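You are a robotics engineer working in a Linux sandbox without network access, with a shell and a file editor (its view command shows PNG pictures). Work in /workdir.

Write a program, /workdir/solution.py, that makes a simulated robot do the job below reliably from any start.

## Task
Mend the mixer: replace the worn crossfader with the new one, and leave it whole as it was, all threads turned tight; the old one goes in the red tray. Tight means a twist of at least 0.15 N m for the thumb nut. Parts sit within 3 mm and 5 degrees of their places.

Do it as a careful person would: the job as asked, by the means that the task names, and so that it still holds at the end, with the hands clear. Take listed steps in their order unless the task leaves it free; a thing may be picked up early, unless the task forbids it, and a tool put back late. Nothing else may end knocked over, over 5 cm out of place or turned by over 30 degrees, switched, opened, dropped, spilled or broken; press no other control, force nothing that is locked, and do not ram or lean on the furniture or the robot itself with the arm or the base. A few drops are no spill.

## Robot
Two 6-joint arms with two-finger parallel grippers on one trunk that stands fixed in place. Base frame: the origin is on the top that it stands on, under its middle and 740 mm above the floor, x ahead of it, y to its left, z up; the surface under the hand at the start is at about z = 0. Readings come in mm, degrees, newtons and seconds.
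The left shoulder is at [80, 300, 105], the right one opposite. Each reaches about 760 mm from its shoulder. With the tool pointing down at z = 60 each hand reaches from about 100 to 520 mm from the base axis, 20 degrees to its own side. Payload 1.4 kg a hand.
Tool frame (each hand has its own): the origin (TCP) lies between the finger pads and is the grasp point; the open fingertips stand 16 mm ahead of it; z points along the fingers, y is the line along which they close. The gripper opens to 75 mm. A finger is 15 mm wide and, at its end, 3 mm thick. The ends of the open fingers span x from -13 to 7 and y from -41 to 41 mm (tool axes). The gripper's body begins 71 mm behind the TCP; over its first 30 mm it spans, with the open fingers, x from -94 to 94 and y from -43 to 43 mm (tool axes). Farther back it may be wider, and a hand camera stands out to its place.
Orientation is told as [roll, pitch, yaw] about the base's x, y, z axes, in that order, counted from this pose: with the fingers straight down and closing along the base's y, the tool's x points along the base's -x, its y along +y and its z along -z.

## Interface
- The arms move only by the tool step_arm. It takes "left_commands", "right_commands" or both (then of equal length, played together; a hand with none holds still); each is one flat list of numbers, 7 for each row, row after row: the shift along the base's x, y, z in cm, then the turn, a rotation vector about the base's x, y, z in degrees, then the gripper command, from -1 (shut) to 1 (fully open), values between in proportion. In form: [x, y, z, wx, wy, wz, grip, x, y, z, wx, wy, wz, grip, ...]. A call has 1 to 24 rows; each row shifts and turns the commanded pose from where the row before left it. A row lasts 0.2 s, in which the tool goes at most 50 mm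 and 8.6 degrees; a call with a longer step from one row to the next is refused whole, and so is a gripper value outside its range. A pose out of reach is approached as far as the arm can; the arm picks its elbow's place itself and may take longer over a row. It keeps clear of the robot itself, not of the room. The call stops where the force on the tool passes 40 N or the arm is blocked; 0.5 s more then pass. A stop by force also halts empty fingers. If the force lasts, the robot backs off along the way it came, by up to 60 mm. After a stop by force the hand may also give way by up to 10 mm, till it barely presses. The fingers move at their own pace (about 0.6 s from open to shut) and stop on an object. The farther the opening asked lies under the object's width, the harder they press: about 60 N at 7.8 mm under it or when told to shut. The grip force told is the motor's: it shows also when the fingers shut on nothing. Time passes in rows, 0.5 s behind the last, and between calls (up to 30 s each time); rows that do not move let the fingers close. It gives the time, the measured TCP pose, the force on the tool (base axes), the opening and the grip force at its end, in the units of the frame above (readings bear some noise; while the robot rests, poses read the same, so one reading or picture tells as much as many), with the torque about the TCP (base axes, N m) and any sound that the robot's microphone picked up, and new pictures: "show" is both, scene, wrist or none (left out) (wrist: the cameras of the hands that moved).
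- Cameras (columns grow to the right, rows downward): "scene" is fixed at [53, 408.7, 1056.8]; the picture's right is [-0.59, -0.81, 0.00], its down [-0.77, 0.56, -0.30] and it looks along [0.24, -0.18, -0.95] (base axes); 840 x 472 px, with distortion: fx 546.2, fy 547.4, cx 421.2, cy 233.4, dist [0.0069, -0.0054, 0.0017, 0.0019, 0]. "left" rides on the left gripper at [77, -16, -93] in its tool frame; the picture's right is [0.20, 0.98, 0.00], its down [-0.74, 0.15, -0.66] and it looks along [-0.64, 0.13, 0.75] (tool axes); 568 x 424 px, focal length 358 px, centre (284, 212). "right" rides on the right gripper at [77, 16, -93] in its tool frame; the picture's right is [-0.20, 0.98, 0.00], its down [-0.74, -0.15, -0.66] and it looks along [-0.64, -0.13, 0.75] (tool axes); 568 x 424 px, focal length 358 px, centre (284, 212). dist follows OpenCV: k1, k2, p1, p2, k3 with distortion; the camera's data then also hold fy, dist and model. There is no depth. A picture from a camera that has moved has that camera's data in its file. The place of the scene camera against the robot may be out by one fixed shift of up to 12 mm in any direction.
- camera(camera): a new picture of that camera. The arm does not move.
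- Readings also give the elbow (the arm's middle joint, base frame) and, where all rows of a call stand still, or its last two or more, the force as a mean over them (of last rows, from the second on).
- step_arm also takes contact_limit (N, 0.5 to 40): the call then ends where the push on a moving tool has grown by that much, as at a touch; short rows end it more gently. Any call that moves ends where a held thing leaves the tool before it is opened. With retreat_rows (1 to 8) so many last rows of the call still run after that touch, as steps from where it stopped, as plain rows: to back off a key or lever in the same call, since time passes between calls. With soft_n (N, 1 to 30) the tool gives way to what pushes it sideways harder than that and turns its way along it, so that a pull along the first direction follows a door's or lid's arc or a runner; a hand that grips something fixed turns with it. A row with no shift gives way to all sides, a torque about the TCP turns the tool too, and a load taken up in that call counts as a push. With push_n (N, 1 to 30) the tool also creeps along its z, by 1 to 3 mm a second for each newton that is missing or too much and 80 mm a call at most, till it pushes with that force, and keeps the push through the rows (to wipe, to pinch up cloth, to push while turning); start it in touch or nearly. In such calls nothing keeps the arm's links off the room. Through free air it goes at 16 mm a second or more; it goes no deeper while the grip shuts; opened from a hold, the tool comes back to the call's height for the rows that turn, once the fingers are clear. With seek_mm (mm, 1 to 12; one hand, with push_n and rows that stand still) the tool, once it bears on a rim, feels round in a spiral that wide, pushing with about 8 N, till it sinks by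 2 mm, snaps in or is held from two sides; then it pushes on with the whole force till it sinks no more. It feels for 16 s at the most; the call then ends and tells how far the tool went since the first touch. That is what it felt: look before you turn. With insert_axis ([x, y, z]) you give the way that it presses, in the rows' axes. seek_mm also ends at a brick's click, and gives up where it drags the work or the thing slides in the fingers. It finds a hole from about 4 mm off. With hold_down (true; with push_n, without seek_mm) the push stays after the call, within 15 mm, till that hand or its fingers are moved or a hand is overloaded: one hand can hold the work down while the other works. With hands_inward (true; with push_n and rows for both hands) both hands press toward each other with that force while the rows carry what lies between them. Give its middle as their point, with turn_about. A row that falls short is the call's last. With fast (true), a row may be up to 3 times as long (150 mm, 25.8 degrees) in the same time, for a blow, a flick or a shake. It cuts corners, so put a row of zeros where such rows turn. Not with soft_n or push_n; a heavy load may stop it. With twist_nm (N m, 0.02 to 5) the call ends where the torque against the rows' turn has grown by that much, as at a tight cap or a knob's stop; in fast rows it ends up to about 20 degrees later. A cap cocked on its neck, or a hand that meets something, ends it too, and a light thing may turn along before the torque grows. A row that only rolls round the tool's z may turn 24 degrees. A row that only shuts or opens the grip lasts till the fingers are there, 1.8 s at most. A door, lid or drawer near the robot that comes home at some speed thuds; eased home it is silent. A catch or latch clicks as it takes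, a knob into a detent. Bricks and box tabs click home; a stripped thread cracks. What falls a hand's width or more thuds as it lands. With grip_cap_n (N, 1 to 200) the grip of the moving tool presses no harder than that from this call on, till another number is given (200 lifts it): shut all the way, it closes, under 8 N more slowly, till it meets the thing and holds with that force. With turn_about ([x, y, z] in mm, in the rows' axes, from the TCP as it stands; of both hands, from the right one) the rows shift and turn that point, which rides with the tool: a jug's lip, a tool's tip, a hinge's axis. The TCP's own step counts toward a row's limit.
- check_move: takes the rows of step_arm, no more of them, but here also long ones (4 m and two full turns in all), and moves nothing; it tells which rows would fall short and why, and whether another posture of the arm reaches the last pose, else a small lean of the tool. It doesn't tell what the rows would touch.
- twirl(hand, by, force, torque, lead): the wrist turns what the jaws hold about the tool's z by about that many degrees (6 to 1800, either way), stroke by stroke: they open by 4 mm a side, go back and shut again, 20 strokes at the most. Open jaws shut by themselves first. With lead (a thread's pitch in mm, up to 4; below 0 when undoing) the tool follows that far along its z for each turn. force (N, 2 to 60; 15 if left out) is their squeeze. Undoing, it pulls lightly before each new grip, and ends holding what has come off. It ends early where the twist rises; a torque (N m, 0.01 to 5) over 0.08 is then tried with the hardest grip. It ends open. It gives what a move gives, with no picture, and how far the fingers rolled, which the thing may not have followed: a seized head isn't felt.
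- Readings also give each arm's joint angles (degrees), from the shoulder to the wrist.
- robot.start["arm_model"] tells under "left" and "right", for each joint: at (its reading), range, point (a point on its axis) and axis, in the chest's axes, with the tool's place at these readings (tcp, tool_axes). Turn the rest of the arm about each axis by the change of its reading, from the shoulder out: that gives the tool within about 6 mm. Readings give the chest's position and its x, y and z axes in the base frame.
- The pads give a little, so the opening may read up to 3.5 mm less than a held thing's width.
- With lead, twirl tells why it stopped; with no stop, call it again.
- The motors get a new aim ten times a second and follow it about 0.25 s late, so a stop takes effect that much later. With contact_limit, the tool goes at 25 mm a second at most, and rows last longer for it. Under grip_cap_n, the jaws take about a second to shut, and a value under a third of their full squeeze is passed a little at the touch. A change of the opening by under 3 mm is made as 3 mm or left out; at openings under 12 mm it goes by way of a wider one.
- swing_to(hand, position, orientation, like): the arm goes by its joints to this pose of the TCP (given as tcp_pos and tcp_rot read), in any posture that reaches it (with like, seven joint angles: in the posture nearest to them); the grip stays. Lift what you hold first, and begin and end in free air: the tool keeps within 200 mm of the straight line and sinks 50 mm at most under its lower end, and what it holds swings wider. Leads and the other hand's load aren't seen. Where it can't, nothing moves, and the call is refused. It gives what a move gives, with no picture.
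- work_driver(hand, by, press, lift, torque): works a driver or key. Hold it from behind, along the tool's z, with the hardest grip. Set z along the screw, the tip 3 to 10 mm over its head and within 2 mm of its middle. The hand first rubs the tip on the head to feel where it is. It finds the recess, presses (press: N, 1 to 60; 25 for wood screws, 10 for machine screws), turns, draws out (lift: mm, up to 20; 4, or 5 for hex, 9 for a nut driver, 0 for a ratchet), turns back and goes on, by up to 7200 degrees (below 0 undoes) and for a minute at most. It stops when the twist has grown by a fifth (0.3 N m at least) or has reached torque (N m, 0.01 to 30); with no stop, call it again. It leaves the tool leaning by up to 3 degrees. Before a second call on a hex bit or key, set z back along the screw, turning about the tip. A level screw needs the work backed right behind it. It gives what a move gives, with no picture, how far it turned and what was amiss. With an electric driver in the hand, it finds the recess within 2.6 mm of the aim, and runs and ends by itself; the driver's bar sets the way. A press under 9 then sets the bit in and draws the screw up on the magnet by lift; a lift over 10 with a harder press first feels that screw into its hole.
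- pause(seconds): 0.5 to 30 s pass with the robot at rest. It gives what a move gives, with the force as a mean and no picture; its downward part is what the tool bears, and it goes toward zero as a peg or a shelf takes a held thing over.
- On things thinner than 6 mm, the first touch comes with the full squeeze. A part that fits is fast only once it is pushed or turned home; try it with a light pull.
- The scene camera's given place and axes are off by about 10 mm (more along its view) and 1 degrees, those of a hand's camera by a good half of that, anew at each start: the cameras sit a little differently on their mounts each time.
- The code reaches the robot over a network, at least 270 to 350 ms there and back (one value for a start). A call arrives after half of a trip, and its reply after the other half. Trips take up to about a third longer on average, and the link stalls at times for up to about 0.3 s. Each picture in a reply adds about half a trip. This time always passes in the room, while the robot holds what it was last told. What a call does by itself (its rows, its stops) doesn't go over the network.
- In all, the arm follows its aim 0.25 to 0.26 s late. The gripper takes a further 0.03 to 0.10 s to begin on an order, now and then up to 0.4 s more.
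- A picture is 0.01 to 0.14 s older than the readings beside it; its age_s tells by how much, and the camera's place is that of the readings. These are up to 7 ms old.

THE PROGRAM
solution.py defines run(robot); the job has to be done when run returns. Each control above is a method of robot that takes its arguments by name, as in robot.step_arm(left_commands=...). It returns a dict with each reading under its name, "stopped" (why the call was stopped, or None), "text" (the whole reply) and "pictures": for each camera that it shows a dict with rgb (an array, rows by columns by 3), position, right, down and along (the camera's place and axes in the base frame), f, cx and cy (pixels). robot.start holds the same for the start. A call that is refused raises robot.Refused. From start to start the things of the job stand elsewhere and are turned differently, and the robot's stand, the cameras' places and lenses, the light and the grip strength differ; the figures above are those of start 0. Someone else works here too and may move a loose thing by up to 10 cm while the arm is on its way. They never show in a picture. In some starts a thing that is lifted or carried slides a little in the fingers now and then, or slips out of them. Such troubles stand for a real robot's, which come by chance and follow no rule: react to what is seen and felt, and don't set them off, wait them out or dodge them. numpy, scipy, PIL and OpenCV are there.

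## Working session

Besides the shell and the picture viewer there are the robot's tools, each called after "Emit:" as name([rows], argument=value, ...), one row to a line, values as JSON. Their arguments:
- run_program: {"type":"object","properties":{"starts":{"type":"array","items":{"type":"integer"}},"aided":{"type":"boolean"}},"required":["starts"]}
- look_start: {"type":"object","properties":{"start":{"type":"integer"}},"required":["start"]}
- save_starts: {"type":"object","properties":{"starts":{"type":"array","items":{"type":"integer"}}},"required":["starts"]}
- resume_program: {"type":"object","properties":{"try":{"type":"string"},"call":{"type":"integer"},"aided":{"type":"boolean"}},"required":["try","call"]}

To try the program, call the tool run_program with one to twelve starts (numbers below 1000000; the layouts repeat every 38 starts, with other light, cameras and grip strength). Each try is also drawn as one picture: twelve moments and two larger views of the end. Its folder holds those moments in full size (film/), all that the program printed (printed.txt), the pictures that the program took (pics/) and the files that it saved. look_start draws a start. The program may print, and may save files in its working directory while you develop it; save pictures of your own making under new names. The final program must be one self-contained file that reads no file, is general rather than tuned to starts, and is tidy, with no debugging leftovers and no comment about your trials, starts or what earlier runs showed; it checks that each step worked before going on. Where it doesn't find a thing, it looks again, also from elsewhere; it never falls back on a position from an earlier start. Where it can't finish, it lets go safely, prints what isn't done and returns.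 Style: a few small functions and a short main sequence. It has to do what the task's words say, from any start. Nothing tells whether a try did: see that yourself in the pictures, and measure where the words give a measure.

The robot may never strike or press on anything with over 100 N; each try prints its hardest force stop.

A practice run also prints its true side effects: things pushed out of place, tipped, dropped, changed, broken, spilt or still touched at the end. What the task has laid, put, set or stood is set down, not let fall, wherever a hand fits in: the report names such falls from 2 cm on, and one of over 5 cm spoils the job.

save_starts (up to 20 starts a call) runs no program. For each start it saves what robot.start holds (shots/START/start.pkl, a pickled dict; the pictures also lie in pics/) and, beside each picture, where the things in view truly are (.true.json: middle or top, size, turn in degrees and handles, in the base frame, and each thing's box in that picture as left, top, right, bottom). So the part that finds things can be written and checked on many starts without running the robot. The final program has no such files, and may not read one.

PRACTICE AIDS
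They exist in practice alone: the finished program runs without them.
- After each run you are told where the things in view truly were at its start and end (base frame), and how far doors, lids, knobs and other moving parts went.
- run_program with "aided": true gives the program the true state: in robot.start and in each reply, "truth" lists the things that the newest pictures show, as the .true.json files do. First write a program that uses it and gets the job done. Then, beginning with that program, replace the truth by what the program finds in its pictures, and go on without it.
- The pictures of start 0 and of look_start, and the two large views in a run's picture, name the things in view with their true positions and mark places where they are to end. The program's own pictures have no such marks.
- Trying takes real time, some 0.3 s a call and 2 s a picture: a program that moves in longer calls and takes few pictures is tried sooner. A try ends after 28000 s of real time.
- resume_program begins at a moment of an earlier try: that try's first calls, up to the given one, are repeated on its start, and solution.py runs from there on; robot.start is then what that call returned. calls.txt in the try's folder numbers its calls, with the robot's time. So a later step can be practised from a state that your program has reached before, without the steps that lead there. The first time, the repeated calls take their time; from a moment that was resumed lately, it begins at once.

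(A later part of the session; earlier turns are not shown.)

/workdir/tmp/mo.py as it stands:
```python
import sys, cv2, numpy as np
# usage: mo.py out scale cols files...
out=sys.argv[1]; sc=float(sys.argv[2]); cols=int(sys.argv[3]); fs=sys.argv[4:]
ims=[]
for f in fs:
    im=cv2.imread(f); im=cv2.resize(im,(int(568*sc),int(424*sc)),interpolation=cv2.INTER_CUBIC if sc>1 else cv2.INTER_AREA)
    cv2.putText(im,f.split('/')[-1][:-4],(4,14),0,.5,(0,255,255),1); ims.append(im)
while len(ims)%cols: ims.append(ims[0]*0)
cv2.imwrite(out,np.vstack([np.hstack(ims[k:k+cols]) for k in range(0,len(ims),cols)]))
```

Emit:
run_program(starts=[0,1,2,12,24,37], aided=true)

```text
start 0: the program ran to its end; ended at 393 s after 103 calls; force stops 0; side effects: none; picture: runs/019_start0/film.png
truly, at the start (base frame, mm): scratch mixer middle [370.0, 19.0, 38.0], turned -159.0 degrees; face plate middle [343.0, 90.0, 69.0], turned -159.0 degrees; thumb nut middle [407.0, 163.0, 69.0], turned -159.0 degrees; black fader cap middle [390.0, 68.0, 72.0], turned -159.0 degrees; thumb nut middle [247.0, 104.0, 69.0], turned -159.0 degrees; black fader cap middle [323.0, 42.0, 72.0], turned -159.0 degrees; red fader cap middle [332.0, 120.0, 72.0], turned -159.0 degrees; worn crossfader middle [332.0, 120.0, 54.0], turned -159.0 degrees; scrap tray top [396.0, 368.0, 4.0], turned -51.0 degrees; cable tie tub middle [460.0, -346.0, 56.0], turned -135.0 degrees; red tray middle [396.0, 368.0, 13.0], turned -51.0 degrees; jack packet middle [368.0, -424.0, 20.0], turned -128.0 degrees; contact cleaner tin middle [283.0, -509.0, 70.0], turned -135.0 degrees; leaflet middle [716.0, 250.0, 133.0], turned -120.0 degrees
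truly, at the end (base frame, mm): scratch mixer middle [370.0, 19.0, 38.0], turned -160.0 degrees; face plate middle [344.0, 90.0, 69.0], turned -160.0 degrees; new crossfader middle [100.0, 87.0, 10.0], turned 150.0 degrees; thumb nut middle [407.0, 163.0, 69.0], turned -159.0 degrees; black fader cap middle [339.0, 259.0, 9.0], turned -75.0 degrees; thumb nut middle [248.0, 104.0, 69.0], turned -159.0 degrees; black fader cap middle [323.0, 42.0, 72.0], turned -160.0 degrees; red fader cap middle [332.0, 120.0, 72.0], turned -160.0 degrees; worn crossfader middle [332.0, 120.0, 54.0], turned -160.0 degrees; scrap tray top [396.0, 368.0, 4.0], turned -51.0 degrees; contact cleaner tin middle [283.0, -509.0, 70.0], turned -135.0 degrees; jack packet middle [368.0, -424.0, 20.0], turned -128.0 degrees; red tray middle [396.0, 368.0, 13.0], turned -51.0 degrees; cable tie tub middle [460.0, -346.0, 56.0], turned -135.0 degrees
stand_up new crossfader: the new crossfader is never where it was; trying again
stand_up new crossfader: the new crossfader is never where it was; trying again
The mixer is mended.

start 1: the program ran to its end; ended at 634 s after 145 calls; force stops 0; side effects: none; picture: runs/019_start1/film.png
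truly, at the start (base frame, mm): scratch mixer middle [295.0, 89.0, 38.0], turned -139.0 degrees; face plate middle [246.0, 145.0, 69.0], turned -139.0 degrees; new crossfader middle [125.0, -33.0, 10.0], turned -70.0 degrees; black fader cap middle [297.0, 141.0, 72.0], turned -139.0 degrees; thumb nut middle [151.0, 125.0, 69.0], turned -139.0 degrees; black fader cap middle [243.0, 94.0, 72.0], turned -139.0 degrees; red fader cap middle [225.0, 169.0, 72.0], turned -139.0 degrees; scrap tray top [395.0, 347.0, 4.0], turned 151.0 degrees; red tray middle [395.0, 347.0, 13.0], turned 151.0 degrees; cable tie tub middle [389.0, -346.0, 56.0], turned -135.0 degrees; jack packet middle [297.0, -424.0, 20.0], turned -128.0 degrees; leaflet middle [718.0, 267.0, 133.0], turned -156.0 degrees; contact cleaner tin middle [212.0, -509.0, 70.0], turned -135.0 degrees
truly, at the end (base frame, mm): scratch mixer middle [295.0, 89.0, 38.0], turned -139.0 degrees; face plate middle [246.0, 145.0, 69.0], turned -139.0 degrees; new crossfader middle [240.0, 425.0, 10.0], turned -16.0 degrees; thumb nut middle [279.0, 237.0, 69.0], turned -139.0 degrees; black fader cap middle [297.0, 141.0, 72.0], turned -139.0 degrees; thumb nut middle [151.0, 125.0, 69.0], turned -139.0 degrees; black fader cap middle [243.0, 94.0, 72.0], turned -139.0 degrees; red fader cap middle [225.0, 169.0, 72.0], turned -139.0 degrees; worn crossfader middle [225.0, 169.0, 54.0], turned -139.0 degrees; scrap tray top [395.0, 347.0, 4.0], turned 151.0 degrees; jack packet middle [297.0, -424.0, 20.0], turned -128.0 degrees; contact cleaner tin middle [212.0, -509.0, 70.0], turned -135.0 degrees; cable tie tub middle [389.0, -346.0, 56.0], turned -135.0 degrees; red tray middle [395.0, 347.0, 13.0],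 turned 151.0 degrees
stand_up new crossfader: the new crossfader is never where it was; trying again
stand_up new crossfader: the new crossfader is never where it was; trying again
stand_up new crossfader: the new crossfader is never where it was; trying again
Not done: the new crossfader is never where it was.

start 2: the program ran to its end; ended at 606 s after 114 calls; force stops 0; side effects: none; picture: runs/019_start2/film.png
truly, at the start (base frame, mm): scratch mixer middle [330.0, 68.0, 38.0], turned -135.0 degrees; face plate middle [277.0, 121.0, 69.0], turned -135.0 degrees; new crossfader middle [100.0, 58.0, 10.0], turned -4.0 degrees; thumb nut middle [304.0, 214.0, 69.0], turned -135.0 degrees; black fader cap middle [328.0, 120.0, 72.0], turned -135.0 degrees; thumb nut middle [183.0, 94.0, 69.0], turned -135.0 degrees; black fader cap middle [277.0, 69.0, 72.0], turned -135.0 degrees; red fader cap middle [254.0, 144.0, 72.0], turned -135.0 degrees; worn crossfader middle [254.0, 144.0, 54.0], turned -135.0 degrees; scrap tray top [402.0, 316.0, 4.0], turned -101.0 degrees; red tray middle [402.0, 316.0, 13.0], turned -101.0 degrees; cable tie tub middle [354.0, -382.0, 56.0], turned -135.0 degrees; jack packet middle [262.0, -460.0, 20.0], turned -128.0 degrees; leaflet middle [774.0, 220.0, 133.0], turned -126.0 degrees; contact cleaner tin middle [177.0, -544.0, 70.0], turned -135.0 degrees
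truly, at the end (base frame, mm): scratch mixer middle [330.0, 68.0, 38.0], turned -135.0 degrees; face plate middle [277.0, 121.0, 69.0], turned -135.0 degrees; new crossfader middle [254.0, 402.0, 10.0], turned -29.0 degrees; thumb nut middle [304.0, 214.0, 69.0], turned -135.0 degrees; black fader cap middle [328.0, 120.0, 72.0], turned -135.0 degrees; black fader cap middle [277.0, 69.0, 72.0], turned -135.0 degrees; red fader cap middle [254.0, 144.0, 72.0], turned -135.0 degrees; worn crossfader middle [254.0, 144.0, 54.0], turned -135.0 degrees; scrap tray top [402.0, 316.0, 4.0], turned -101.0 degrees; cable tie tub middle [354.0, -382.0, 56.0], turned -135.0 degrees; jack packet middle [262.0, -460.0, 20.0], turned -128.0 degrees; contact cleaner tin middle [177.0, -544.0, 70.0], turned -135.0 degrees; red tray middle [402.0, 316.0, 13.0], turned -101.0 degrees
stand_up new crossfader: the new crossfader is never where it was; trying again
stand_up new crossfader: the new crossfader is never where it was; trying again
stand_up new crossfader: the new crossfader is never where it was; trying again
Not done: the new crossfader is never where it was.

start 12: the program ran to its end; ended at 597 s after 125 calls; force stops 0; side effects: none; picture: runs/019_start12/film.png
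truly, at the start (base frame, mm): scratch mixer middle [341.0, 231.0, 38.0], turned -129.0 degrees; face plate middle [283.0, 278.0, 69.0], turned -129.0 degrees; thumb nut middle [300.0, 374.0, 69.0], turned -129.0 degrees; black fader cap middle [334.0, 283.0, 72.0], turned -129.0 degrees; thumb nut middle [193.0, 241.0, 69.0], turned -129.0 degrees; black fader cap middle [289.0, 227.0, 72.0], turned -129.0 degrees; red fader cap middle [258.0, 298.0, 72.0], turned -129.0 degrees; worn crossfader middle [258.0, 298.0, 54.0], turned -129.0 degrees; scrap tray top [518.0, 388.0, 4.0], turned -143.0 degrees; cable tie tub middle [460.0, -346.0, 56.0], turned -135.0 degrees; jack packet middle [368.0, -424.0, 20.0], turned -128.0 degrees; red tray middle [518.0, 388.0, 13.0], turned -143.0 degrees; contact cleaner tin middle [283.0, -509.0, 70.0], turned -135.0 degrees; leaflet middle [796.0, 317.0, 133.0], turned -153.0 degrees
truly, at the end (base frame, mm): scratch mixer middle [341.0, 231.0, 38.0], turned -129.0 degrees; face plate middle [283.0, 278.0, 69.0], turned -129.0 degrees; thumb nut middle [300.0, 374.0, 69.0], turned -129.0 degrees; black fader cap middle [334.0, 283.0, 72.0], turned -129.0 degrees; thumb nut middle [193.0, 241.0, 69.0], turned -129.0 degrees; black fader cap middle [289.0, 227.0, 72.0], turned -129.0 degrees; red fader cap middle [258.0, 298.0, 72.0], turned -129.0 degrees; worn crossfader middle [258.0, 298.0, 54.0], turned -129.0 degrees; scrap tray top [518.0, 388.0, 4.0], turned -143.0 degrees; contact cleaner tin middle [283.0, -509.0, 70.0], turned -135.0 degrees; jack packet middle [368.0, -424.0, 20.0], turned -128.0 degrees; cable tie tub middle [460.0, -346.0, 56.0], turned -135.0 degrees; red tray middle [518.0, 388.0, 13.0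], turned -143.0 degrees
stand_up new crossfader: the new crossfader is never where it was; trying again
stand_up new crossfader: the new crossfader is never where it was; trying again
stand_up new crossfader: the new crossfader is never where it was; trying again
Not done: the new crossfader is never where it was.

start 24: the program ran to its end; ended at 262 s after 75 calls; force stops 0; side effects: none; picture: runs/019_start24/film.png
truly, at the start (base frame, mm): scratch mixer middle [408.0, -188.0, 38.0], turned -38.0 degrees; face plate middle [363.0, -247.0, 69.0], turned -38.0 degrees; new crossfader middle [483.0, -421.0, 10.0], turned -36.0 degrees; thumb nut middle [267.0, -233.0, 69.0], turned -38.0 degrees; black fader cap middle [357.0, -196.0, 72.0], turned -38.0 degrees; thumb nut middle [401.0, -336.0, 69.0], turned -38.0 degrees; black fader cap middle [414.0, -240.0, 72.0], turned -38.0 degrees; red fader cap middle [343.0, -273.0, 72.0], turned -38.0 degrees; worn crossfader middle [343.0, -273.0, 54.0], turned -38.0 degrees; scrap tray top [243.0, 17.0, 4.0], turned -68.0 degrees; leaflet middle [466.0, 242.0, 133.0], turned -47.0 degrees; red tray middle [243.0, 17.0, 13.0], turned -68.0 degrees
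truly, at the end (base frame, mm): scratch mixer middle [408.0, -188.0, 38.0], turned -38.0 degrees; face plate middle [363.0, -247.0, 69.0], turned -38.0 degrees; new crossfader middle [133.0, -105.0, 19.0], turned 103.0 degrees; thumb nut middle [267.0, -233.0, 69.0], turned -38.0 degrees; black fader cap middle [300.0, -406.0, 9.0], turned -43.0 degrees; thumb nut middle [401.0, -336.0, 69.0], turned -38.0 degrees; black fader cap middle [414.0, -240.0, 72.0], turned -38.0 degrees; red fader cap middle [343.0, -273.0, 72.0], turned -38.0 degrees; worn crossfader middle [343.0, -273.0, 54.0], turned -38.0 degrees; scrap tray top [243.0, 17.0, 4.0], turned -68.0 degrees; leaflet middle [466.0, 242.0, 133.0], turned -47.0 degrees; red tray middle [243.0, 17.0, 13.0], turned -68.0 degrees
stand_up new crossfader: the fingers do not get around the new crossfader; trying again
The mixer is mended.

start 37: the program ran to its end; ended at 511 s after 98 calls; force stops 0; side effects: none; picture: runs/019_start37/film.png
truly, at the start (base frame, mm): scratch mixer middle [368.0, -209.0, 38.0], turned 128.0 degrees; face plate middle [427.0, -163.0, 69.0], turned 128.0 degrees; new crossfader middle [-9.0, -195.0, 10.0], turned -117.0 degrees; thumb nut middle [516.0, -202.0, 69.0], turned 128.0 degrees; black fader cap middle [420.0, -214.0, 72.0], turned 128.0 degrees; thumb nut middle [412.0, -67.0, 69.0], turned 128.0 degrees; black fader cap middle [376.0, -157.0, 72.0], turned 128.0 degrees; red fader cap middle [452.0, -144.0, 72.0], turned 128.0 degrees; worn crossfader middle [452.0, -144.0, 54.0], turned 128.0 degrees; scrap tray top [417.0, -571.0, 4.0], turned 157.0 degrees; red tray middle [417.0, -571.0, 13.0], turned 157.0 degrees
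truly, at the end (base frame, mm): scratch mixer middle [368.0, -209.0, 38.0], turned 128.0 degrees; face plate middle [427.0, -163.0, 69.0], turned 128.0 degrees; new crossfader middle [238.0, -399.0, 10.0], turned -59.0 degrees; thumb nut middle [516.0, -202.0, 69.0], turned 128.0 degrees; black fader cap middle [420.0, -214.0, 72.0], turned 128.0 degrees; thumb nut middle [412.0, -67.0, 69.0], turned 128.0 degrees; black fader cap middle [376.0, -157.0, 72.0], turned 128.0 degrees; red fader cap middle [452.0, -144.0, 72.0], turned 128.0 degrees; scrap tray top [417.0, -571.0, 4.0], turned 157.0 degrees; red tray middle [417.0, -571.0, 13.0], turned 157.0 degrees
stand_up new crossfader: there is no way to move the new crossfader; trying again
stand_up new crossfader: the new crossfader is never where it was; trying again
stand_up new crossfader: the new crossfader is never where it was; trying again
Not done: the new crossfader is never where it was.
```

```bash
cd /workdir && cut -c1-230 runs/019_start24/log.txt | sed -n '12,100p'
```

```text
[13|53]    . r 7 d [-60.9   9.7   0.1] [  0.   -0.  -29.9] -> [   9.6 -409.7  149.9] [   0.     0.3 -112.7] gap 74.9 F [ 1.4  0.2 -1.2] Tz -0.02  PIC  
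[14|56]    . r 9 d [79.4 -6.8  0.1] [-0.3  0.  36.7] -> [  88.2 -419.6  150.4] [  0.   -1.1 -76.5] gap 74.9 F [-0.9 -0.6  1.6] Tz 0.04  PIC  
[15|59]    . r 9 d [66.4 45.6 -0.4] [ 0.9  0.6 38.5] -> [ 155.3 -372.6  150. ] [ -0.1   0.1 -37.7] gap 74.9 F [ 0.9 -0.2  0.1] Tz 0.02  PIC  
[17|74]    . r 24 d [102.3 106.3   0.8] [ 0.6  0.7 47.7] -> [ 255.9 -264.7  149.9] [0.6 1.1 9.5] gap 74.9 F [-1.5  0.6 -0.9] Tz -0.05    
[18|76]    . r 7 d [ 1.4 -0.  -0.8] [-0.6 -0.9 -0.4] -> [ 257.8 -264.5  149.5] [0.  0.6 9.4] gap 74.9 F [-0.6  0.2 -0.4] Tz 0.04  PIC  
[19|82]    . r 17 d [39.9 48.8  0.5] [ 0.1 -0.6 10.1] -> [ 298.4 -216.6  150. ] [ 0.   0.  19.4] gap 74.9 F [ 0.9 -0.1  0.5] Tz -0.01  PIC  
[20|88]    . r 17 d [-70.4   9.8  -0. ] [0.  0.  9.6] -> [ 228.3 -206.4  151.4] [ 0.  -0.3 29. ] gap 74.9 F [0.1 0.1 0.6] Tz 0.05  PIC  
[21|95]    . r 22 d [ 21.  -60.2  -1.4] [ -0.1   0.3 -19. ] -> [ 248.2 -267.4  148.8] [ 0.1  0.2 10.1] gap 74.9 F [-0.9 -0.5  0.6] Tz -0.03  PIC  
[22|102]    . r 19 d [ 61.4 115.    1.2] [-0.  -0.2 20.5] -> [ 310.4 -151.6  150.2] [-0.1  0.  30.6] gap 74.9 F [-0.1  0.5 -0.6] Tz 0.0  PIC  
[22|102] locate logfail KeyError('centre')
[22|102] SURVEY right [('mixer', array([ 399.7, -202.1]), -40), ('red tray', array([229.2,  22.7]), 113), ('new crossfader', array([ 484. , -412.2]), 141)]
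[22|102] STEP 0 stand_up new crossfader {"side": "right", "tcp": [310.4, -151.6, 150.2]}
[22|102] plan new crossfader w7.8 lean37 to [ 140.  -120.     1.4] roll 90->72
[23|118]    . r 24 d [ -22.5 -281.5   -8.9] [  7.1  -3.7 -87.8] -> [ 286.6 -431.7  141.7] [  7.2   2.8 -56.5] gap 26.1 F [ 1.8 -1.5  1.7] Tz 0.07    
[24|124]    . r 24 d [171.8 -10.3 -71.4] [ 39.3   3.6 -65.5] -> [ 458.8 -442.9   69.7] [  -0.8   36.9 -129. ] gap 26.1 F [ 0.6 -0.5 -0.1] Tz 0.02    
[25|126]    . r 4 d [-0.6 -0.3  0.4] [ 0.4 -0.1  0.1] -> [ 458.9 -443.1   70.1] [  -0.9   37.1 -129.2] gap 26.1 F [ 0.1 -0.4  0. ] Tz 0.0  PIC  
[25|126] locate logfail KeyError('centre')
[25|126] plan new crossfader w7.8 lean37 to [ 140.  -120.     1.4] roll 94->72
[26|131]    . r 17 d [16.3 12.4  6. ] [-0.  -0.1 -0.2] -> [ 474.7 -430.7   76.8] [  -0.5   37.2 -129. ] gap 26.1 F [ 0.4 -0.4  0.4] Tz -0.01  PIC  
[26|131] locate logfail KeyError('centre')
[27|136]    . r 13 d [ -1.2   0.2 -34.5] [ 1.1 -1.5  0.5] -> [ 473.5 -431.    41.8] [   0.2   39.  -128.3] gap 26.1 F [-0.2 -0.5 -0.7] Tz 0.01  PIC  
[27|136] track new crossfader True q=0.63 moved [ 2.7 -2.3 -2.4  1.8 -1.2 -0.4] merit=0.90 miss [ 27.8  30.  -35.7]
[28|139]    . r 13 d [  2.3  -1.8 -28.3] [ 1.8 -1.2 -0.2] -> [ 478.2 -432.    24. ] [   0.4   42.  -128.4] gap 26.1 F [-1.   1.4  4.4] Tz -0.06  PIC  
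[28|139] track new crossfader True q=0.50 moved [ 3.4  0.1 -0.6  0.2  0.3 -1.5] merit=0.92 miss [ 26.5  31.1 -18.5]
[29|143]    . r 11 d [  0.3  -0.1 -11.1] [-0.2  1.1 -1.4] -> [ 480.9 -434.6   22. ] [  -0.2   41.4 -130.8] gap 26.1 F [ 0.1 -0.6  8.3] Tz -0.01  PIC  
[29|143] track new crossfader True q=0.55 moved [-0.3  0.3  1.  -1.   0.4 -0.2] merit=0.92 miss [ 23.4  34.  -15.5]
[30|146]    . r 11 d [-2.8  3.  -7.5] [-1.   0.7  0.4] -> [ 480.5 -433.8   20.8] [   1.2   40.5 -129.9] gap 26.1 F [-1.4 -0.8  9.5] Tz -0.01  PIC  
[30|146] track new crossfader True q=0.56 moved [-0.4  0.3 -0.8 -0.9  0.6  0.3] merit=0.91 miss [ 23.5  33.5 -15.1]
[31|149]    . r 11 d [-2.5  2.6 -6.3] [-0.6  1.6  0.6] -> [ 480.3 -433.1   18.5] [   1.1   39.3 -129.6] gap 25.7 F [-1.4 -0.2 11.6] Tz 0.0  PIC  
[31|149] track new crossfader True q=0.60 moved [-0.2 -0.3 -0.8 -1.4  1.8  0.7] merit=0.90 miss [ 23.5  32.5 -13.7]
[31|149] PRINT stand_up new crossfader: the fingers do not get around the new crossfader; trying again
[32|151]    . r 1 d [0. 0. 0.] [0. 0. 0.] -> [ 480.3 -433.1   18.5] [   1.1   39.3 -129.6] gap 26.1 F [-1.  -0.3 10.6] Tz -0.01    
[33|153]    . r 6 d [ 0.  0. 50.] [-0.  0.  0.] -> [ 470.6 -426.8   35.8] [  -2.7   37.8 -130.8] gap 26.1 F [-0.4  0.1 -1.1] Tz -0.04  PIC  
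[33|153] plan new crossfader w7.8 lean37 to [ 140.  -120.     1.4] roll 95->72
[34|164]    . r 18 d [ 7.8 -4.9 39.4] [-1.9 -0.7 -0.2] -> [ 479.3 -431.8   77.6] [   0.2   36.5 -129.2] gap 26.1 F [-0.5 -0.9 -1. ] Tz -0.03  PIC  
[34|164] locate logfail KeyError('centre')
[35|169]    . r 13 d [ -6.1   2.6 -34.1] [ 0.5  0.3 -0.6] -> [ 473.6 -428.3   44.2] [  -0.4   36.8 -130. ] gap 26.1 F [ 0.2  0.1 -0.4] Tz 0.01  PIC  
[35|169] track new crossfader True q=0.59 moved [ 2.  -1.4 -0.9  1.  -0.5 -0.3] merit=0.87 miss [ 27.3  28.4 -37. ]
[36|172]    . r 13 d [  1.4  -2.4 -27.3] [ 1.  -0.4 -0.5] -> [ 475.6 -431.6   17.6] [  -0.5   37.9 -130.7] gap 26.1 F [ 0.3 -0.3  0.3] Tz 0.01  PIC  
[36|172] track new crossfader True q=0.59 moved [ 2.1 -1.5 -1.9 -1.   1.2 -0. ] merit=0.91 miss [ 27.4  30.2 -12.3]
[37|176]    . r 11 d [ 1.6 -0.4 -1.6] [-0.9  1.4  0.1] -> [ 477.7 -431.8   16.2] [  -1.3   36.5 -131.1] gap 26.1 F [ 0.9 -1.4  1.2] Tz -0.03  PIC  
[37|176] track new crossfader True q=0.55 moved [ 0.1  0.6  0.4  0.9 -0.3 -0. ] merit=0.90 miss [ 25.4  31.  -10.5]
[38|177]    . r 1 d [0. 0. 0.] [0. 0. 0.] -> [ 477.8 -431.7   16.1] [  -1.2   36.5 -131.1] gap 7.0 F [ 0.7 -0.2  1.1] Tz 0.0 {'grip_cap_n': 200}   
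[39|179]    . r 5 d [ 0.  0. 45.] [-0.  0.  0.] -> [ 477.1 -430.2   55.5] [  -1.9   36.5 -131.4] gap 7.0 F [ 2.9 -3.2 -0.8] Tz 0.01    
[39|179] plan new crossfader w7.8 lean37 to [ 140.  -120.     1.4] roll 97->72
[40|185]    . r 24 d [-255.   325.7  119.4] [-51.2 -16.9  98.3] -> [ 224.  -105.7  178.2] [  6.8 -19.8 -29.5] gap 7.0 F [1.3 1.  0.7] Tz -0.01    
[41|190]    . r 22 d [-86.5 -16.7 -82.3] [ -8.2 -23.7  40.7] -> [ 135.7 -123.5   97.1] [ -0.1 -45.   15.4] gap 7.0 F [-0.9  0.4  0. ] Tz 0.01  PIC  
[41|190] inspect new crossfader q=0.60 moved [-0.4 -0.4  1.2 -0.3  3.5 -0.6]
[42|194]    . r 13 d [  0.3   2.7 -37.7] [ 0.4 -3.4  0.3] -> [ 136.7 -119.9   59.1] [ -1.  -48.6  16.2] gap 7.0 F [-0.3  0.8  0.6] Tz -0.01    
[43|195]    . r 1 d [ 0.  0. -5.] [0. 0. 0.] -> [ 136.2 -119.8   55.8] [ -0.8 -48.6  16.1] gap 7.0 F [ 0.6 -0.8  0.6] Tz -0.03    
[44|196]    . r 1 d [ 0.  0. -5.] [0. 0. 0.] -> [ 136. -120.   50.] [ -1.  -48.6  16.2] gap 7.0 F [ 1.1 -0.1  1.1] Tz 0.01    
[45|197]    . r 1 d [ 0.  0. -5.] [0. 0. 0.] -> [ 136.4 -120.    44.8] [ -0.9 -48.6  16.1] gap 7.0 F [-0.5  0.1  1.4] Tz 0.0    
[46|198]    . r 1 d [ 0.  0. -5.] [0. 0. 0.] -> [ 135.8 -119.8   39.5] [ -0.9 -48.6  16.2] gap 7.0 F [-0.1  0.   0.2] Tz 0.02    
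[47|200]    . r 1 d [ 0.  0. -5.] [0. 0. 0.] -> [ 136.5 -118.7   37.2] [ -0.7 -49.   16. ] gap 7.0 F [-0.7 -0.3  3.4] Tz -0.01    
[48|201]    . r 1 d [ 0.  0. -5.] [0. 0. 0.] -> [ 139.3 -118.3   36.3] [ -1.  -49.9  16.1] gap 7.0 F [-1.7  0.7  6.8] Tz -0.08    
[49|202]    . r 1 d [ 0.  0. -5.] [0. 0. 0.] -> [ 141.5 -116.5   35.7] [ -1.  -51.2  16.2] gap 7.0 F [-1.9  0.2  7.1] Tz -0.06    
[50|203]    . r 2 d [0.  0.  8.6] [0. 0. 0.] -> [ 140.6 -117.6   36.3] [ -1.2 -50.8  16.3] gap 7.0 F [ 1.  -0.1  1.4] Tz 0.05    
[51|204]    . r 1 d [0. 0. 0.] [0. 0. 0.] -> [ 138.5 -117.6   34.8] [ -0.9 -50.   16.3] gap 26.1 F [ 0.7 -0.3  0.8] Tz 0.03    
[52|206]    . r 6 d [ 0.  0. 50.] [0. 0. 0.] -> [ 137.  -121.4   80.5] [ -1.6 -49.   16.5] gap 26.1 F [ 0.2 -0.1 -0.9] Tz 0.02  PIC  
[52|206] track new crossfader True q=0.66 moved [ 1.3 -0.3 -0.6  0.6 -5.6 -2.4] merit=0.93 miss [ 10.5   4.6 -84.6]
[52|206] STEP 1 park left cap {"side": "right", "tcp": [137.0, -121.4, 80.5]}
[52|206] plan face plate w11.6 lean0 to [ 440. -580.    0.] roll -21->-72
[52|206] plan left cap w13.5 lean0 to [ 300. -420.    0.] roll 52->16
[53|214]    . r 24 d [217.1 -84.2  60.2] [  7.2  43.5 -60.9] -> [ 353.6 -204.2  141.8] [ -2.1   1.  -40.8] gap 32.0 F [ 2.1 -0.6  0. ] Tz 0.02    
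[54|216]    . r 8 d [-1.8 -0.6  0.6] [0.7 1.  0.4] -> [ 351.1 -203.9  143. ] [ -2.2   2.1 -40.5] gap 32.0 F [ 0.1  0.1 -0.8] Tz -0.02  PIC  
[54|216] track left cap True q=0.70 moved [ 3.   7.8  0.9  0.9  0.3 -0.1] merit=0.93 miss [  3.1   5.1 -81.8]
[55|221]    . r 14 d [  4.4   5.2 -35.8] [0.2 0.5 0. ] -> [ 356.2 -199.8  107.1] [ -2.3   2.5 -40.6] gap 32.0 F [ 0.3 -0.2 -1.4] Tz 0.02  PIC  
[55|221] track left cap True q=0.64 moved [ 1.8  0.1  0.4  0.1  0.  -0.1] merit=0.89 miss [ -0.2   1.1 -45.5]
[56|225]    . r 13 d [  1.1   1.1 -24.5] [0.1 0.1 0.1] -> [ 357.4 -198.2   83.4] [ -2.2   2.8 -40.6] gap 32.0 F [ 0.7  0.4 -0.4] Tz -0.03  PIC  
[56|225] track left cap True q=0.61 moved [ 1.1  0.5  0.3 -0.  -0.1  0.1] merit=0.87 miss [ -0.3   0.  -21.5]
[57|226]    . r 1 d [0. 0. 0.] [0. 0. 0.] -> [ 357.7 -197.9   83.4] [ -2.1   2.8 -40.6] gap 13.7 F [-0.5 -0.4  0.6] Tz 0.0 {'grip_cap_n': 200}   
[58|228]    . r 2 d [0. 0. 8.] [0. 0. 0.] -> [ 357.1 -198.4   83.8] [ -2.5   3.1 -40.6] gap 13.7 F [-2.1  0.  -5.3] Tz 0.02    
[59|229]    . r 2 d [0. 0. 8.] [0. 0. 0.] -> [ 356.9 -198.7   84. ] [ -2.8   3.2 -40.6] gap 13.7 F [ -4.3   1.  -10.7] Tz -0.02    
[60|230]    . r 2 d [0. 0. 8.] [0. 0. 0.] -> [ 358.7 -198.1  103.1] [ -2.4   2.7 -40.5] gap 13.7 F [0.7 0.1 0.2] Tz 0.0   HEARD pop 
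[60|230] plan left cap w13.5 lean0 to [ 300. -400.    0.] roll 53->19
[61|236]    . r 24 d [ -58.5 -202.   -32.2] [ 0.  -3.6 -4.7] -> [ 297.9 -400.6   74.2] [  0.2   0.  -45.1] gap 13.7 F [-2.2  0.5 -0.8] Tz 0.0    
[62|237]    . r 2 d [-0.2  0.1  0.1] [0.2 0.1 0.1] -> [ 298.1 -400.1   74.1] [  0.2   0.  -45. ] gap 13.7 F [ 0.5 -0.1  0.1] Tz 0.0  PIC  
[62|237] inspect left cap q=0.42 moved [ 0.2 -0.2 -0.9  0.6  0.9 -0.1]
[63|241]    . r 12 d [  1.7   0.3 -34.2] [-0.7 -0.7  0.1] -> [ 300.5 -400.    40.4] [  0.1  -1.  -45. ] gap 13.7 F [0.3 0.  0.2] Tz 0.01    
[64|242]    . r 1 d [ 0.  0. -5.] [0. 0. 0.] -> [ 299.9 -400.    37.5] [  0.1  -1.1 -45. ] gap 13.7 F [0.4 0.  0.4] Tz -0.01    
[65|243]    . r 1 d [ 0.  0. -5.] [0. 0. 0.] -> [ 300.2 -399.1   32.9] [  0.1  -1.2 -44.9] gap 13.7 F [-0.8 -0.1 -0.1] Tz 0.01    
[66|244]    . r 1 d [ 0.  0. -5.] [0. 0. 0.] -> [ 300.  -399.1   27.8] [  0.1  -1.1 -44.9] gap 13.7 F [-1.6  0.6  0.6] Tz -0.02    
[67|245]    . r 1 d [ 0.  0. -5.] [0. 0. 0.] -> [ 301.  -400.2   23.3] [  0.1  -1.2 -45. ] gap 13.7 F [ 0.4 -0.8  1.2] Tz 0.01    
[68|246]    . r 1 d [ 0.  0. -5.] [0. 0. 0.] -> [ 300.7 -400.7   20.3] [  0.1  -1.1 -45. ] gap 13.7 F [ 1.4 -0.8  4.1] Tz -0.01    
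[69|247]    . r 1 d [ 0.  0. -5.] [0. 0. 0.] -> [ 300.6 -400.9   20.1] [  0.1  -1.1 -45.1] gap 13.7 F [ 1.4 -0.7  8.6] Tz -0.01    
[70|249]    . r 2 d [0.  0.  6.7] [0. 0. 0.] -> [ 300.6 -400.8   20.4] [  0.1  -1.1 -45.1] gap 13.7 F [ 0.7 -0.2  2.2] Tz 0.01    
[71|250]    . r 1 d [0. 0. 0.] [0. 0. 0.] -> [ 300.7 -400.8   19.8] [  0.2  -1.2 -45.1] gap 31.6 F [0.1 0.  0. ] Tz -0.01    
[72|252]    . r 6 d [ 0.  0. 50.] [-0. -0.  0.] -> [ 300.1 -399.4   65.9] [  0.   -0.8 -45. ] gap 31.6 F [-1.5  0.4 -1.7] Tz -0.01  PIC  
[72|252] track left cap True q=0.60 moved [-1.5  2.4 -1.4 -0.1  0.1  0.5] merit=0.79 miss [ -0.9   0.8 -68.8]
```

```bash
cd /workdir && grep -v "   \. " runs/019_start12/log.txt | cut -c1-200 | head -14; grep -v "   \. " runs/019_start1/log.txt | cut -c1-200 | head -50; tail -1 runs/019_start*/log.txt
```

```text
[17|77] locate logfail KeyError('centre')
[17|77] SURVEY left [('mixer', array([343.3, 244.3]), -129), ('red tray', array([508. , 395.6]), 37), ('new crossfader', array([307.6,  -8.4]), -81)]
[17|77] STEP 0 stand_up new crossfader {"side": "left", "tcp": [179.3, 294.8, 151.3]}
[17|77] plan new crossfader w21.4 lean0 to [90.5 54.5 10. ] roll 27->-16
[19|96] locate logfail KeyError('centre')
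[20|100] track new crossfader True q=0.59 moved [-2.4 -2.2  0.1 -0.1 -0.4  0.2] merit=0.89 miss [-16.7  13.6 -33.1]
[21|104] track new crossfader True q=0.60 moved [-1.2 -0.5 -0.2  0.1 -0.3  0.1] merit=0.87 miss [-16.4  13.9 -14.2]
[22|107] track new crossfader True q=0.59 moved [ 0.5  0.6  0.5  0.1 -0.4  0.2] merit=0.84 miss [-12.7  14.5  -9.7]
[23|111] track new crossfader True q=0.59 moved [ 0.  -0.2 -0.1  0.1 -0.4 -0. ] merit=0.86 miss [-14.7  14.9 -12.2]
[25|114] plan new crossfader w21.4 lean0 to [90.5 54.5 10. ] roll 21->-16
[27|122] inspect new crossfader q=0.66 moved [ 0.4 -0.4 -1.   0.4 -0.2  0.5]
[37|136] track new crossfader True q=0.61 moved [ 2.3  0.3  0.4 -1.  -0.2 -0.5] merit=0.87 miss [-15.5   7.5 -54.9]
[37|136] plan new crossfader w7.8 lean37 to [120.   80.    1.4] roll -65->-80
[41|164] locate logfail KeyError('centre')
[18|80] locate logfail KeyError('centre')
[18|80] SURVEY left [('mixer', array([297.8,  71.3]), -138), ('red tray', array([392.9, 344.9]), 152), ('new crossfader', array([141.2, -17.2]), 111)]
[18|80] STEP 0 stand_up new crossfader {"side": "left", "tcp": [174.9, 212.0, 150.0]}
[18|80] plan new crossfader w21.4 lean0 to [242.8 450.6  10. ] roll -8->42
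[20|99] locate logfail KeyError('centre')
[20|99] plan new crossfader w21.4 lean0 to [242.8 450.6  10. ] roll -9->42
[22|108] locate logfail KeyError('centre')
[23|112] track new crossfader True q=0.69 moved [ 0.   2.7 -1.  -0.3 -0.5  0. ] merit=0.91 miss [  4.1  21.4 -37.5]
[24|116] track new crossfader True q=0.57 moved [ 1.  -0.3 -2.7 -0.2 -1.1  0. ] merit=0.92 miss [  6.4  20.1 -14.7]
[25|119] track new crossfader True q=0.57 moved [ 1.1 -0.1  0.5 -0.6 -0.9  0. ] merit=0.92 miss [  6.2  20.  -13.1]
[26|123] track new crossfader True q=0.56 moved [-0.2 -0.6 -0.1 -0.2 -0.7 -0.2] merit=0.92 miss [  6.8  19.4 -13.5]
[27|126] track new crossfader True q=0.62 moved [ 1.2  0.1 -0.1 -0.  -0.8  0.2] merit=0.91 miss [  6.9  19.5 -13.6]
[29|129] plan new crossfader w21.4 lean0 to [242.8 450.6  10. ] roll -10->42
[32|143] inspect new crossfader q=0.65 moved [-2.5  0.7  1.6  0.1 -2.2  0. ]
[42|158] track new crossfader True q=0.65 moved [ 1.5 -0.1 -2.1 -0.2 -2.1 -0.4] merit=0.63 miss [-13.4  16.9 -54.6]
[42|158] plan new crossfader w7.8 lean37 to [240.  400.    1.4] roll 100->83
[47|188] locate logfail KeyError('centre')
[47|188] plan new crossfader w7.8 lean37 to [240.  400.    1.4] roll 102->83
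[53|215] locate logfail KeyError('centre')
[53|215] plan new crossfader w7.8 lean37 to [240.  400.    1.4] roll 103->83
[59|243] locate logfail KeyError('centre')
[59|243] plan new crossfader w7.8 lean37 to [240.  400.    1.4] roll 102->83
[65|271] locate logfail KeyError('centre')
[65|271] PRINT stand_up new crossfader: the new crossfader is never where it was; trying again
[67|274] plan new crossfader w7.8 lean37 to [240.  400.    1.4] roll 103->83
[73|308] locate logfail KeyError('centre')
[73|308] plan new crossfader w7.8 lean37 to [240.  400.    1.4] roll 103->83
[79|336] locate logfail KeyError('centre')
[79|336] plan new crossfader w7.8 lean37 to [240.  400.    1.4] roll 102->83
[85|363] locate logfail KeyError('centre')
[85|363] plan new crossfader w7.8 lean37 to [240.  400.    1.4] roll 103->83
[91|390] locate logfail KeyError('centre')
[91|390] PRINT stand_up new crossfader: the new crossfader is never where it was; trying again
[93|393] plan new crossfader w7.8 lean37 to [240.  400.    1.4] roll 102->83
[99|427] locate logfail KeyError('centre')
[99|427] plan new crossfader w7.8 lean37 to [240.  400.    1.4] roll 103->83
[105|454] locate logfail KeyError('centre')
[105|454] plan new crossfader w7.8 lean37 to [240.  400.    1.4] roll 102->83
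[111|481] locate logfail KeyError('centre')
[111|481] plan new crossfader w7.8 lean37 to [240.  400.    1.4] roll 102->83
[117|508] locate logfail KeyError('centre')
[117|508] PRINT stand_up new crossfader: the new crossfader is never where it was; trying again
[119|511] plan new crossfader w7.8 lean37 to [240.  400.    1.4] roll 102->83
[125|545] locate logfail KeyError('centre')
[125|545] plan new crossfader w7.8 lean37 to [240.  400.    1.4] roll 103->83
[131|572] locate logfail KeyError('centre')
[131|572] plan new crossfader w7.8 lean37 to [240.  400.    1.4] roll 102->83
[137|600] locate logfail KeyError('centre')
[137|600] plan new crossfader w7.8 lean37 to [240.  400.    1.4] roll 102->83
[143|627] locate logfail KeyError('centre')tail: option used in invalid context -- 1
```

```bash
cd /workdir && ls runs/019_start1/pics | head -60 | tr '\n' ' '; sed -n '1,3p' runs/019_start1/calls.txt; grep PIC runs/019_start1/log.txt | cut -c1-12 | head -40 | tr '\n' ' '
```

```text
000_left.json 000_left.png 000_right.json 000_right.png 000_scene.json 000_scene.png 001_left.json 001_left.png 002_left.json 002_left.png 004_left.json 004_left.png 005_right.json 005_right.png 007_right.json 007_right.png 008_right.json 008_right.png 010_scene.json 010_scene.png 011_right.json 011_right.png 013_left.json 013_left.png 014_left.json 014_left.png 020_left.json 020_left.png 021_left.json 021_left.png 023_left.json 023_left.png 024_scene.json 024_scene.png 027_left.json 027_left.png 030_left.json 030_left.png 033_left.json 033_left.png 034_left.json 034_left.png 036_left.json 036_left.png 037_left.json 037_left.png 039_left.json 039_left.png 040_left.json 040_left.png 047_left.json 047_left.png 059_left.json 059_left.png 062_left.json 062_left.png 066_left.json 066_left.png 070_left.json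 070_left.png 1 3.0 s step_arm
2 7.4 s step_arm
3 10.4 s step_arm
[1|3]    . l [2|7]    . l [3|10]    .  [4|14]    .  [5|19]    .  [6|22]    .  [8|34]    .  [9|39]    .  [10|42]    . [13|56]    . [14|58]    . [15|61]    . [18|80]    . [20|99]    . [22|108]     [23|112]     [24|116]     [25|119]     [26|123]     [27|126]     [32|143]     [42|158]     [44|175]     [47|188]     [50|202]     [53|215]     [56|230]     [59|243]     [62|258]     [65|271]     [67|274]     [70|295]     [73|308]     [76|322]     [79|336]     [82|350]     [85|363]     [88|377]     [91|390]     [93|393]     
```

```bash
cd /workdir && python3 tmp/mo.py tmp/o.png 0.8 3 runs/019_start1/pics/{059,062,066}_left.png $(ls runs/019_start24/pics/*right.png | sed -n '11,13p')
```

```text
(no output)
```

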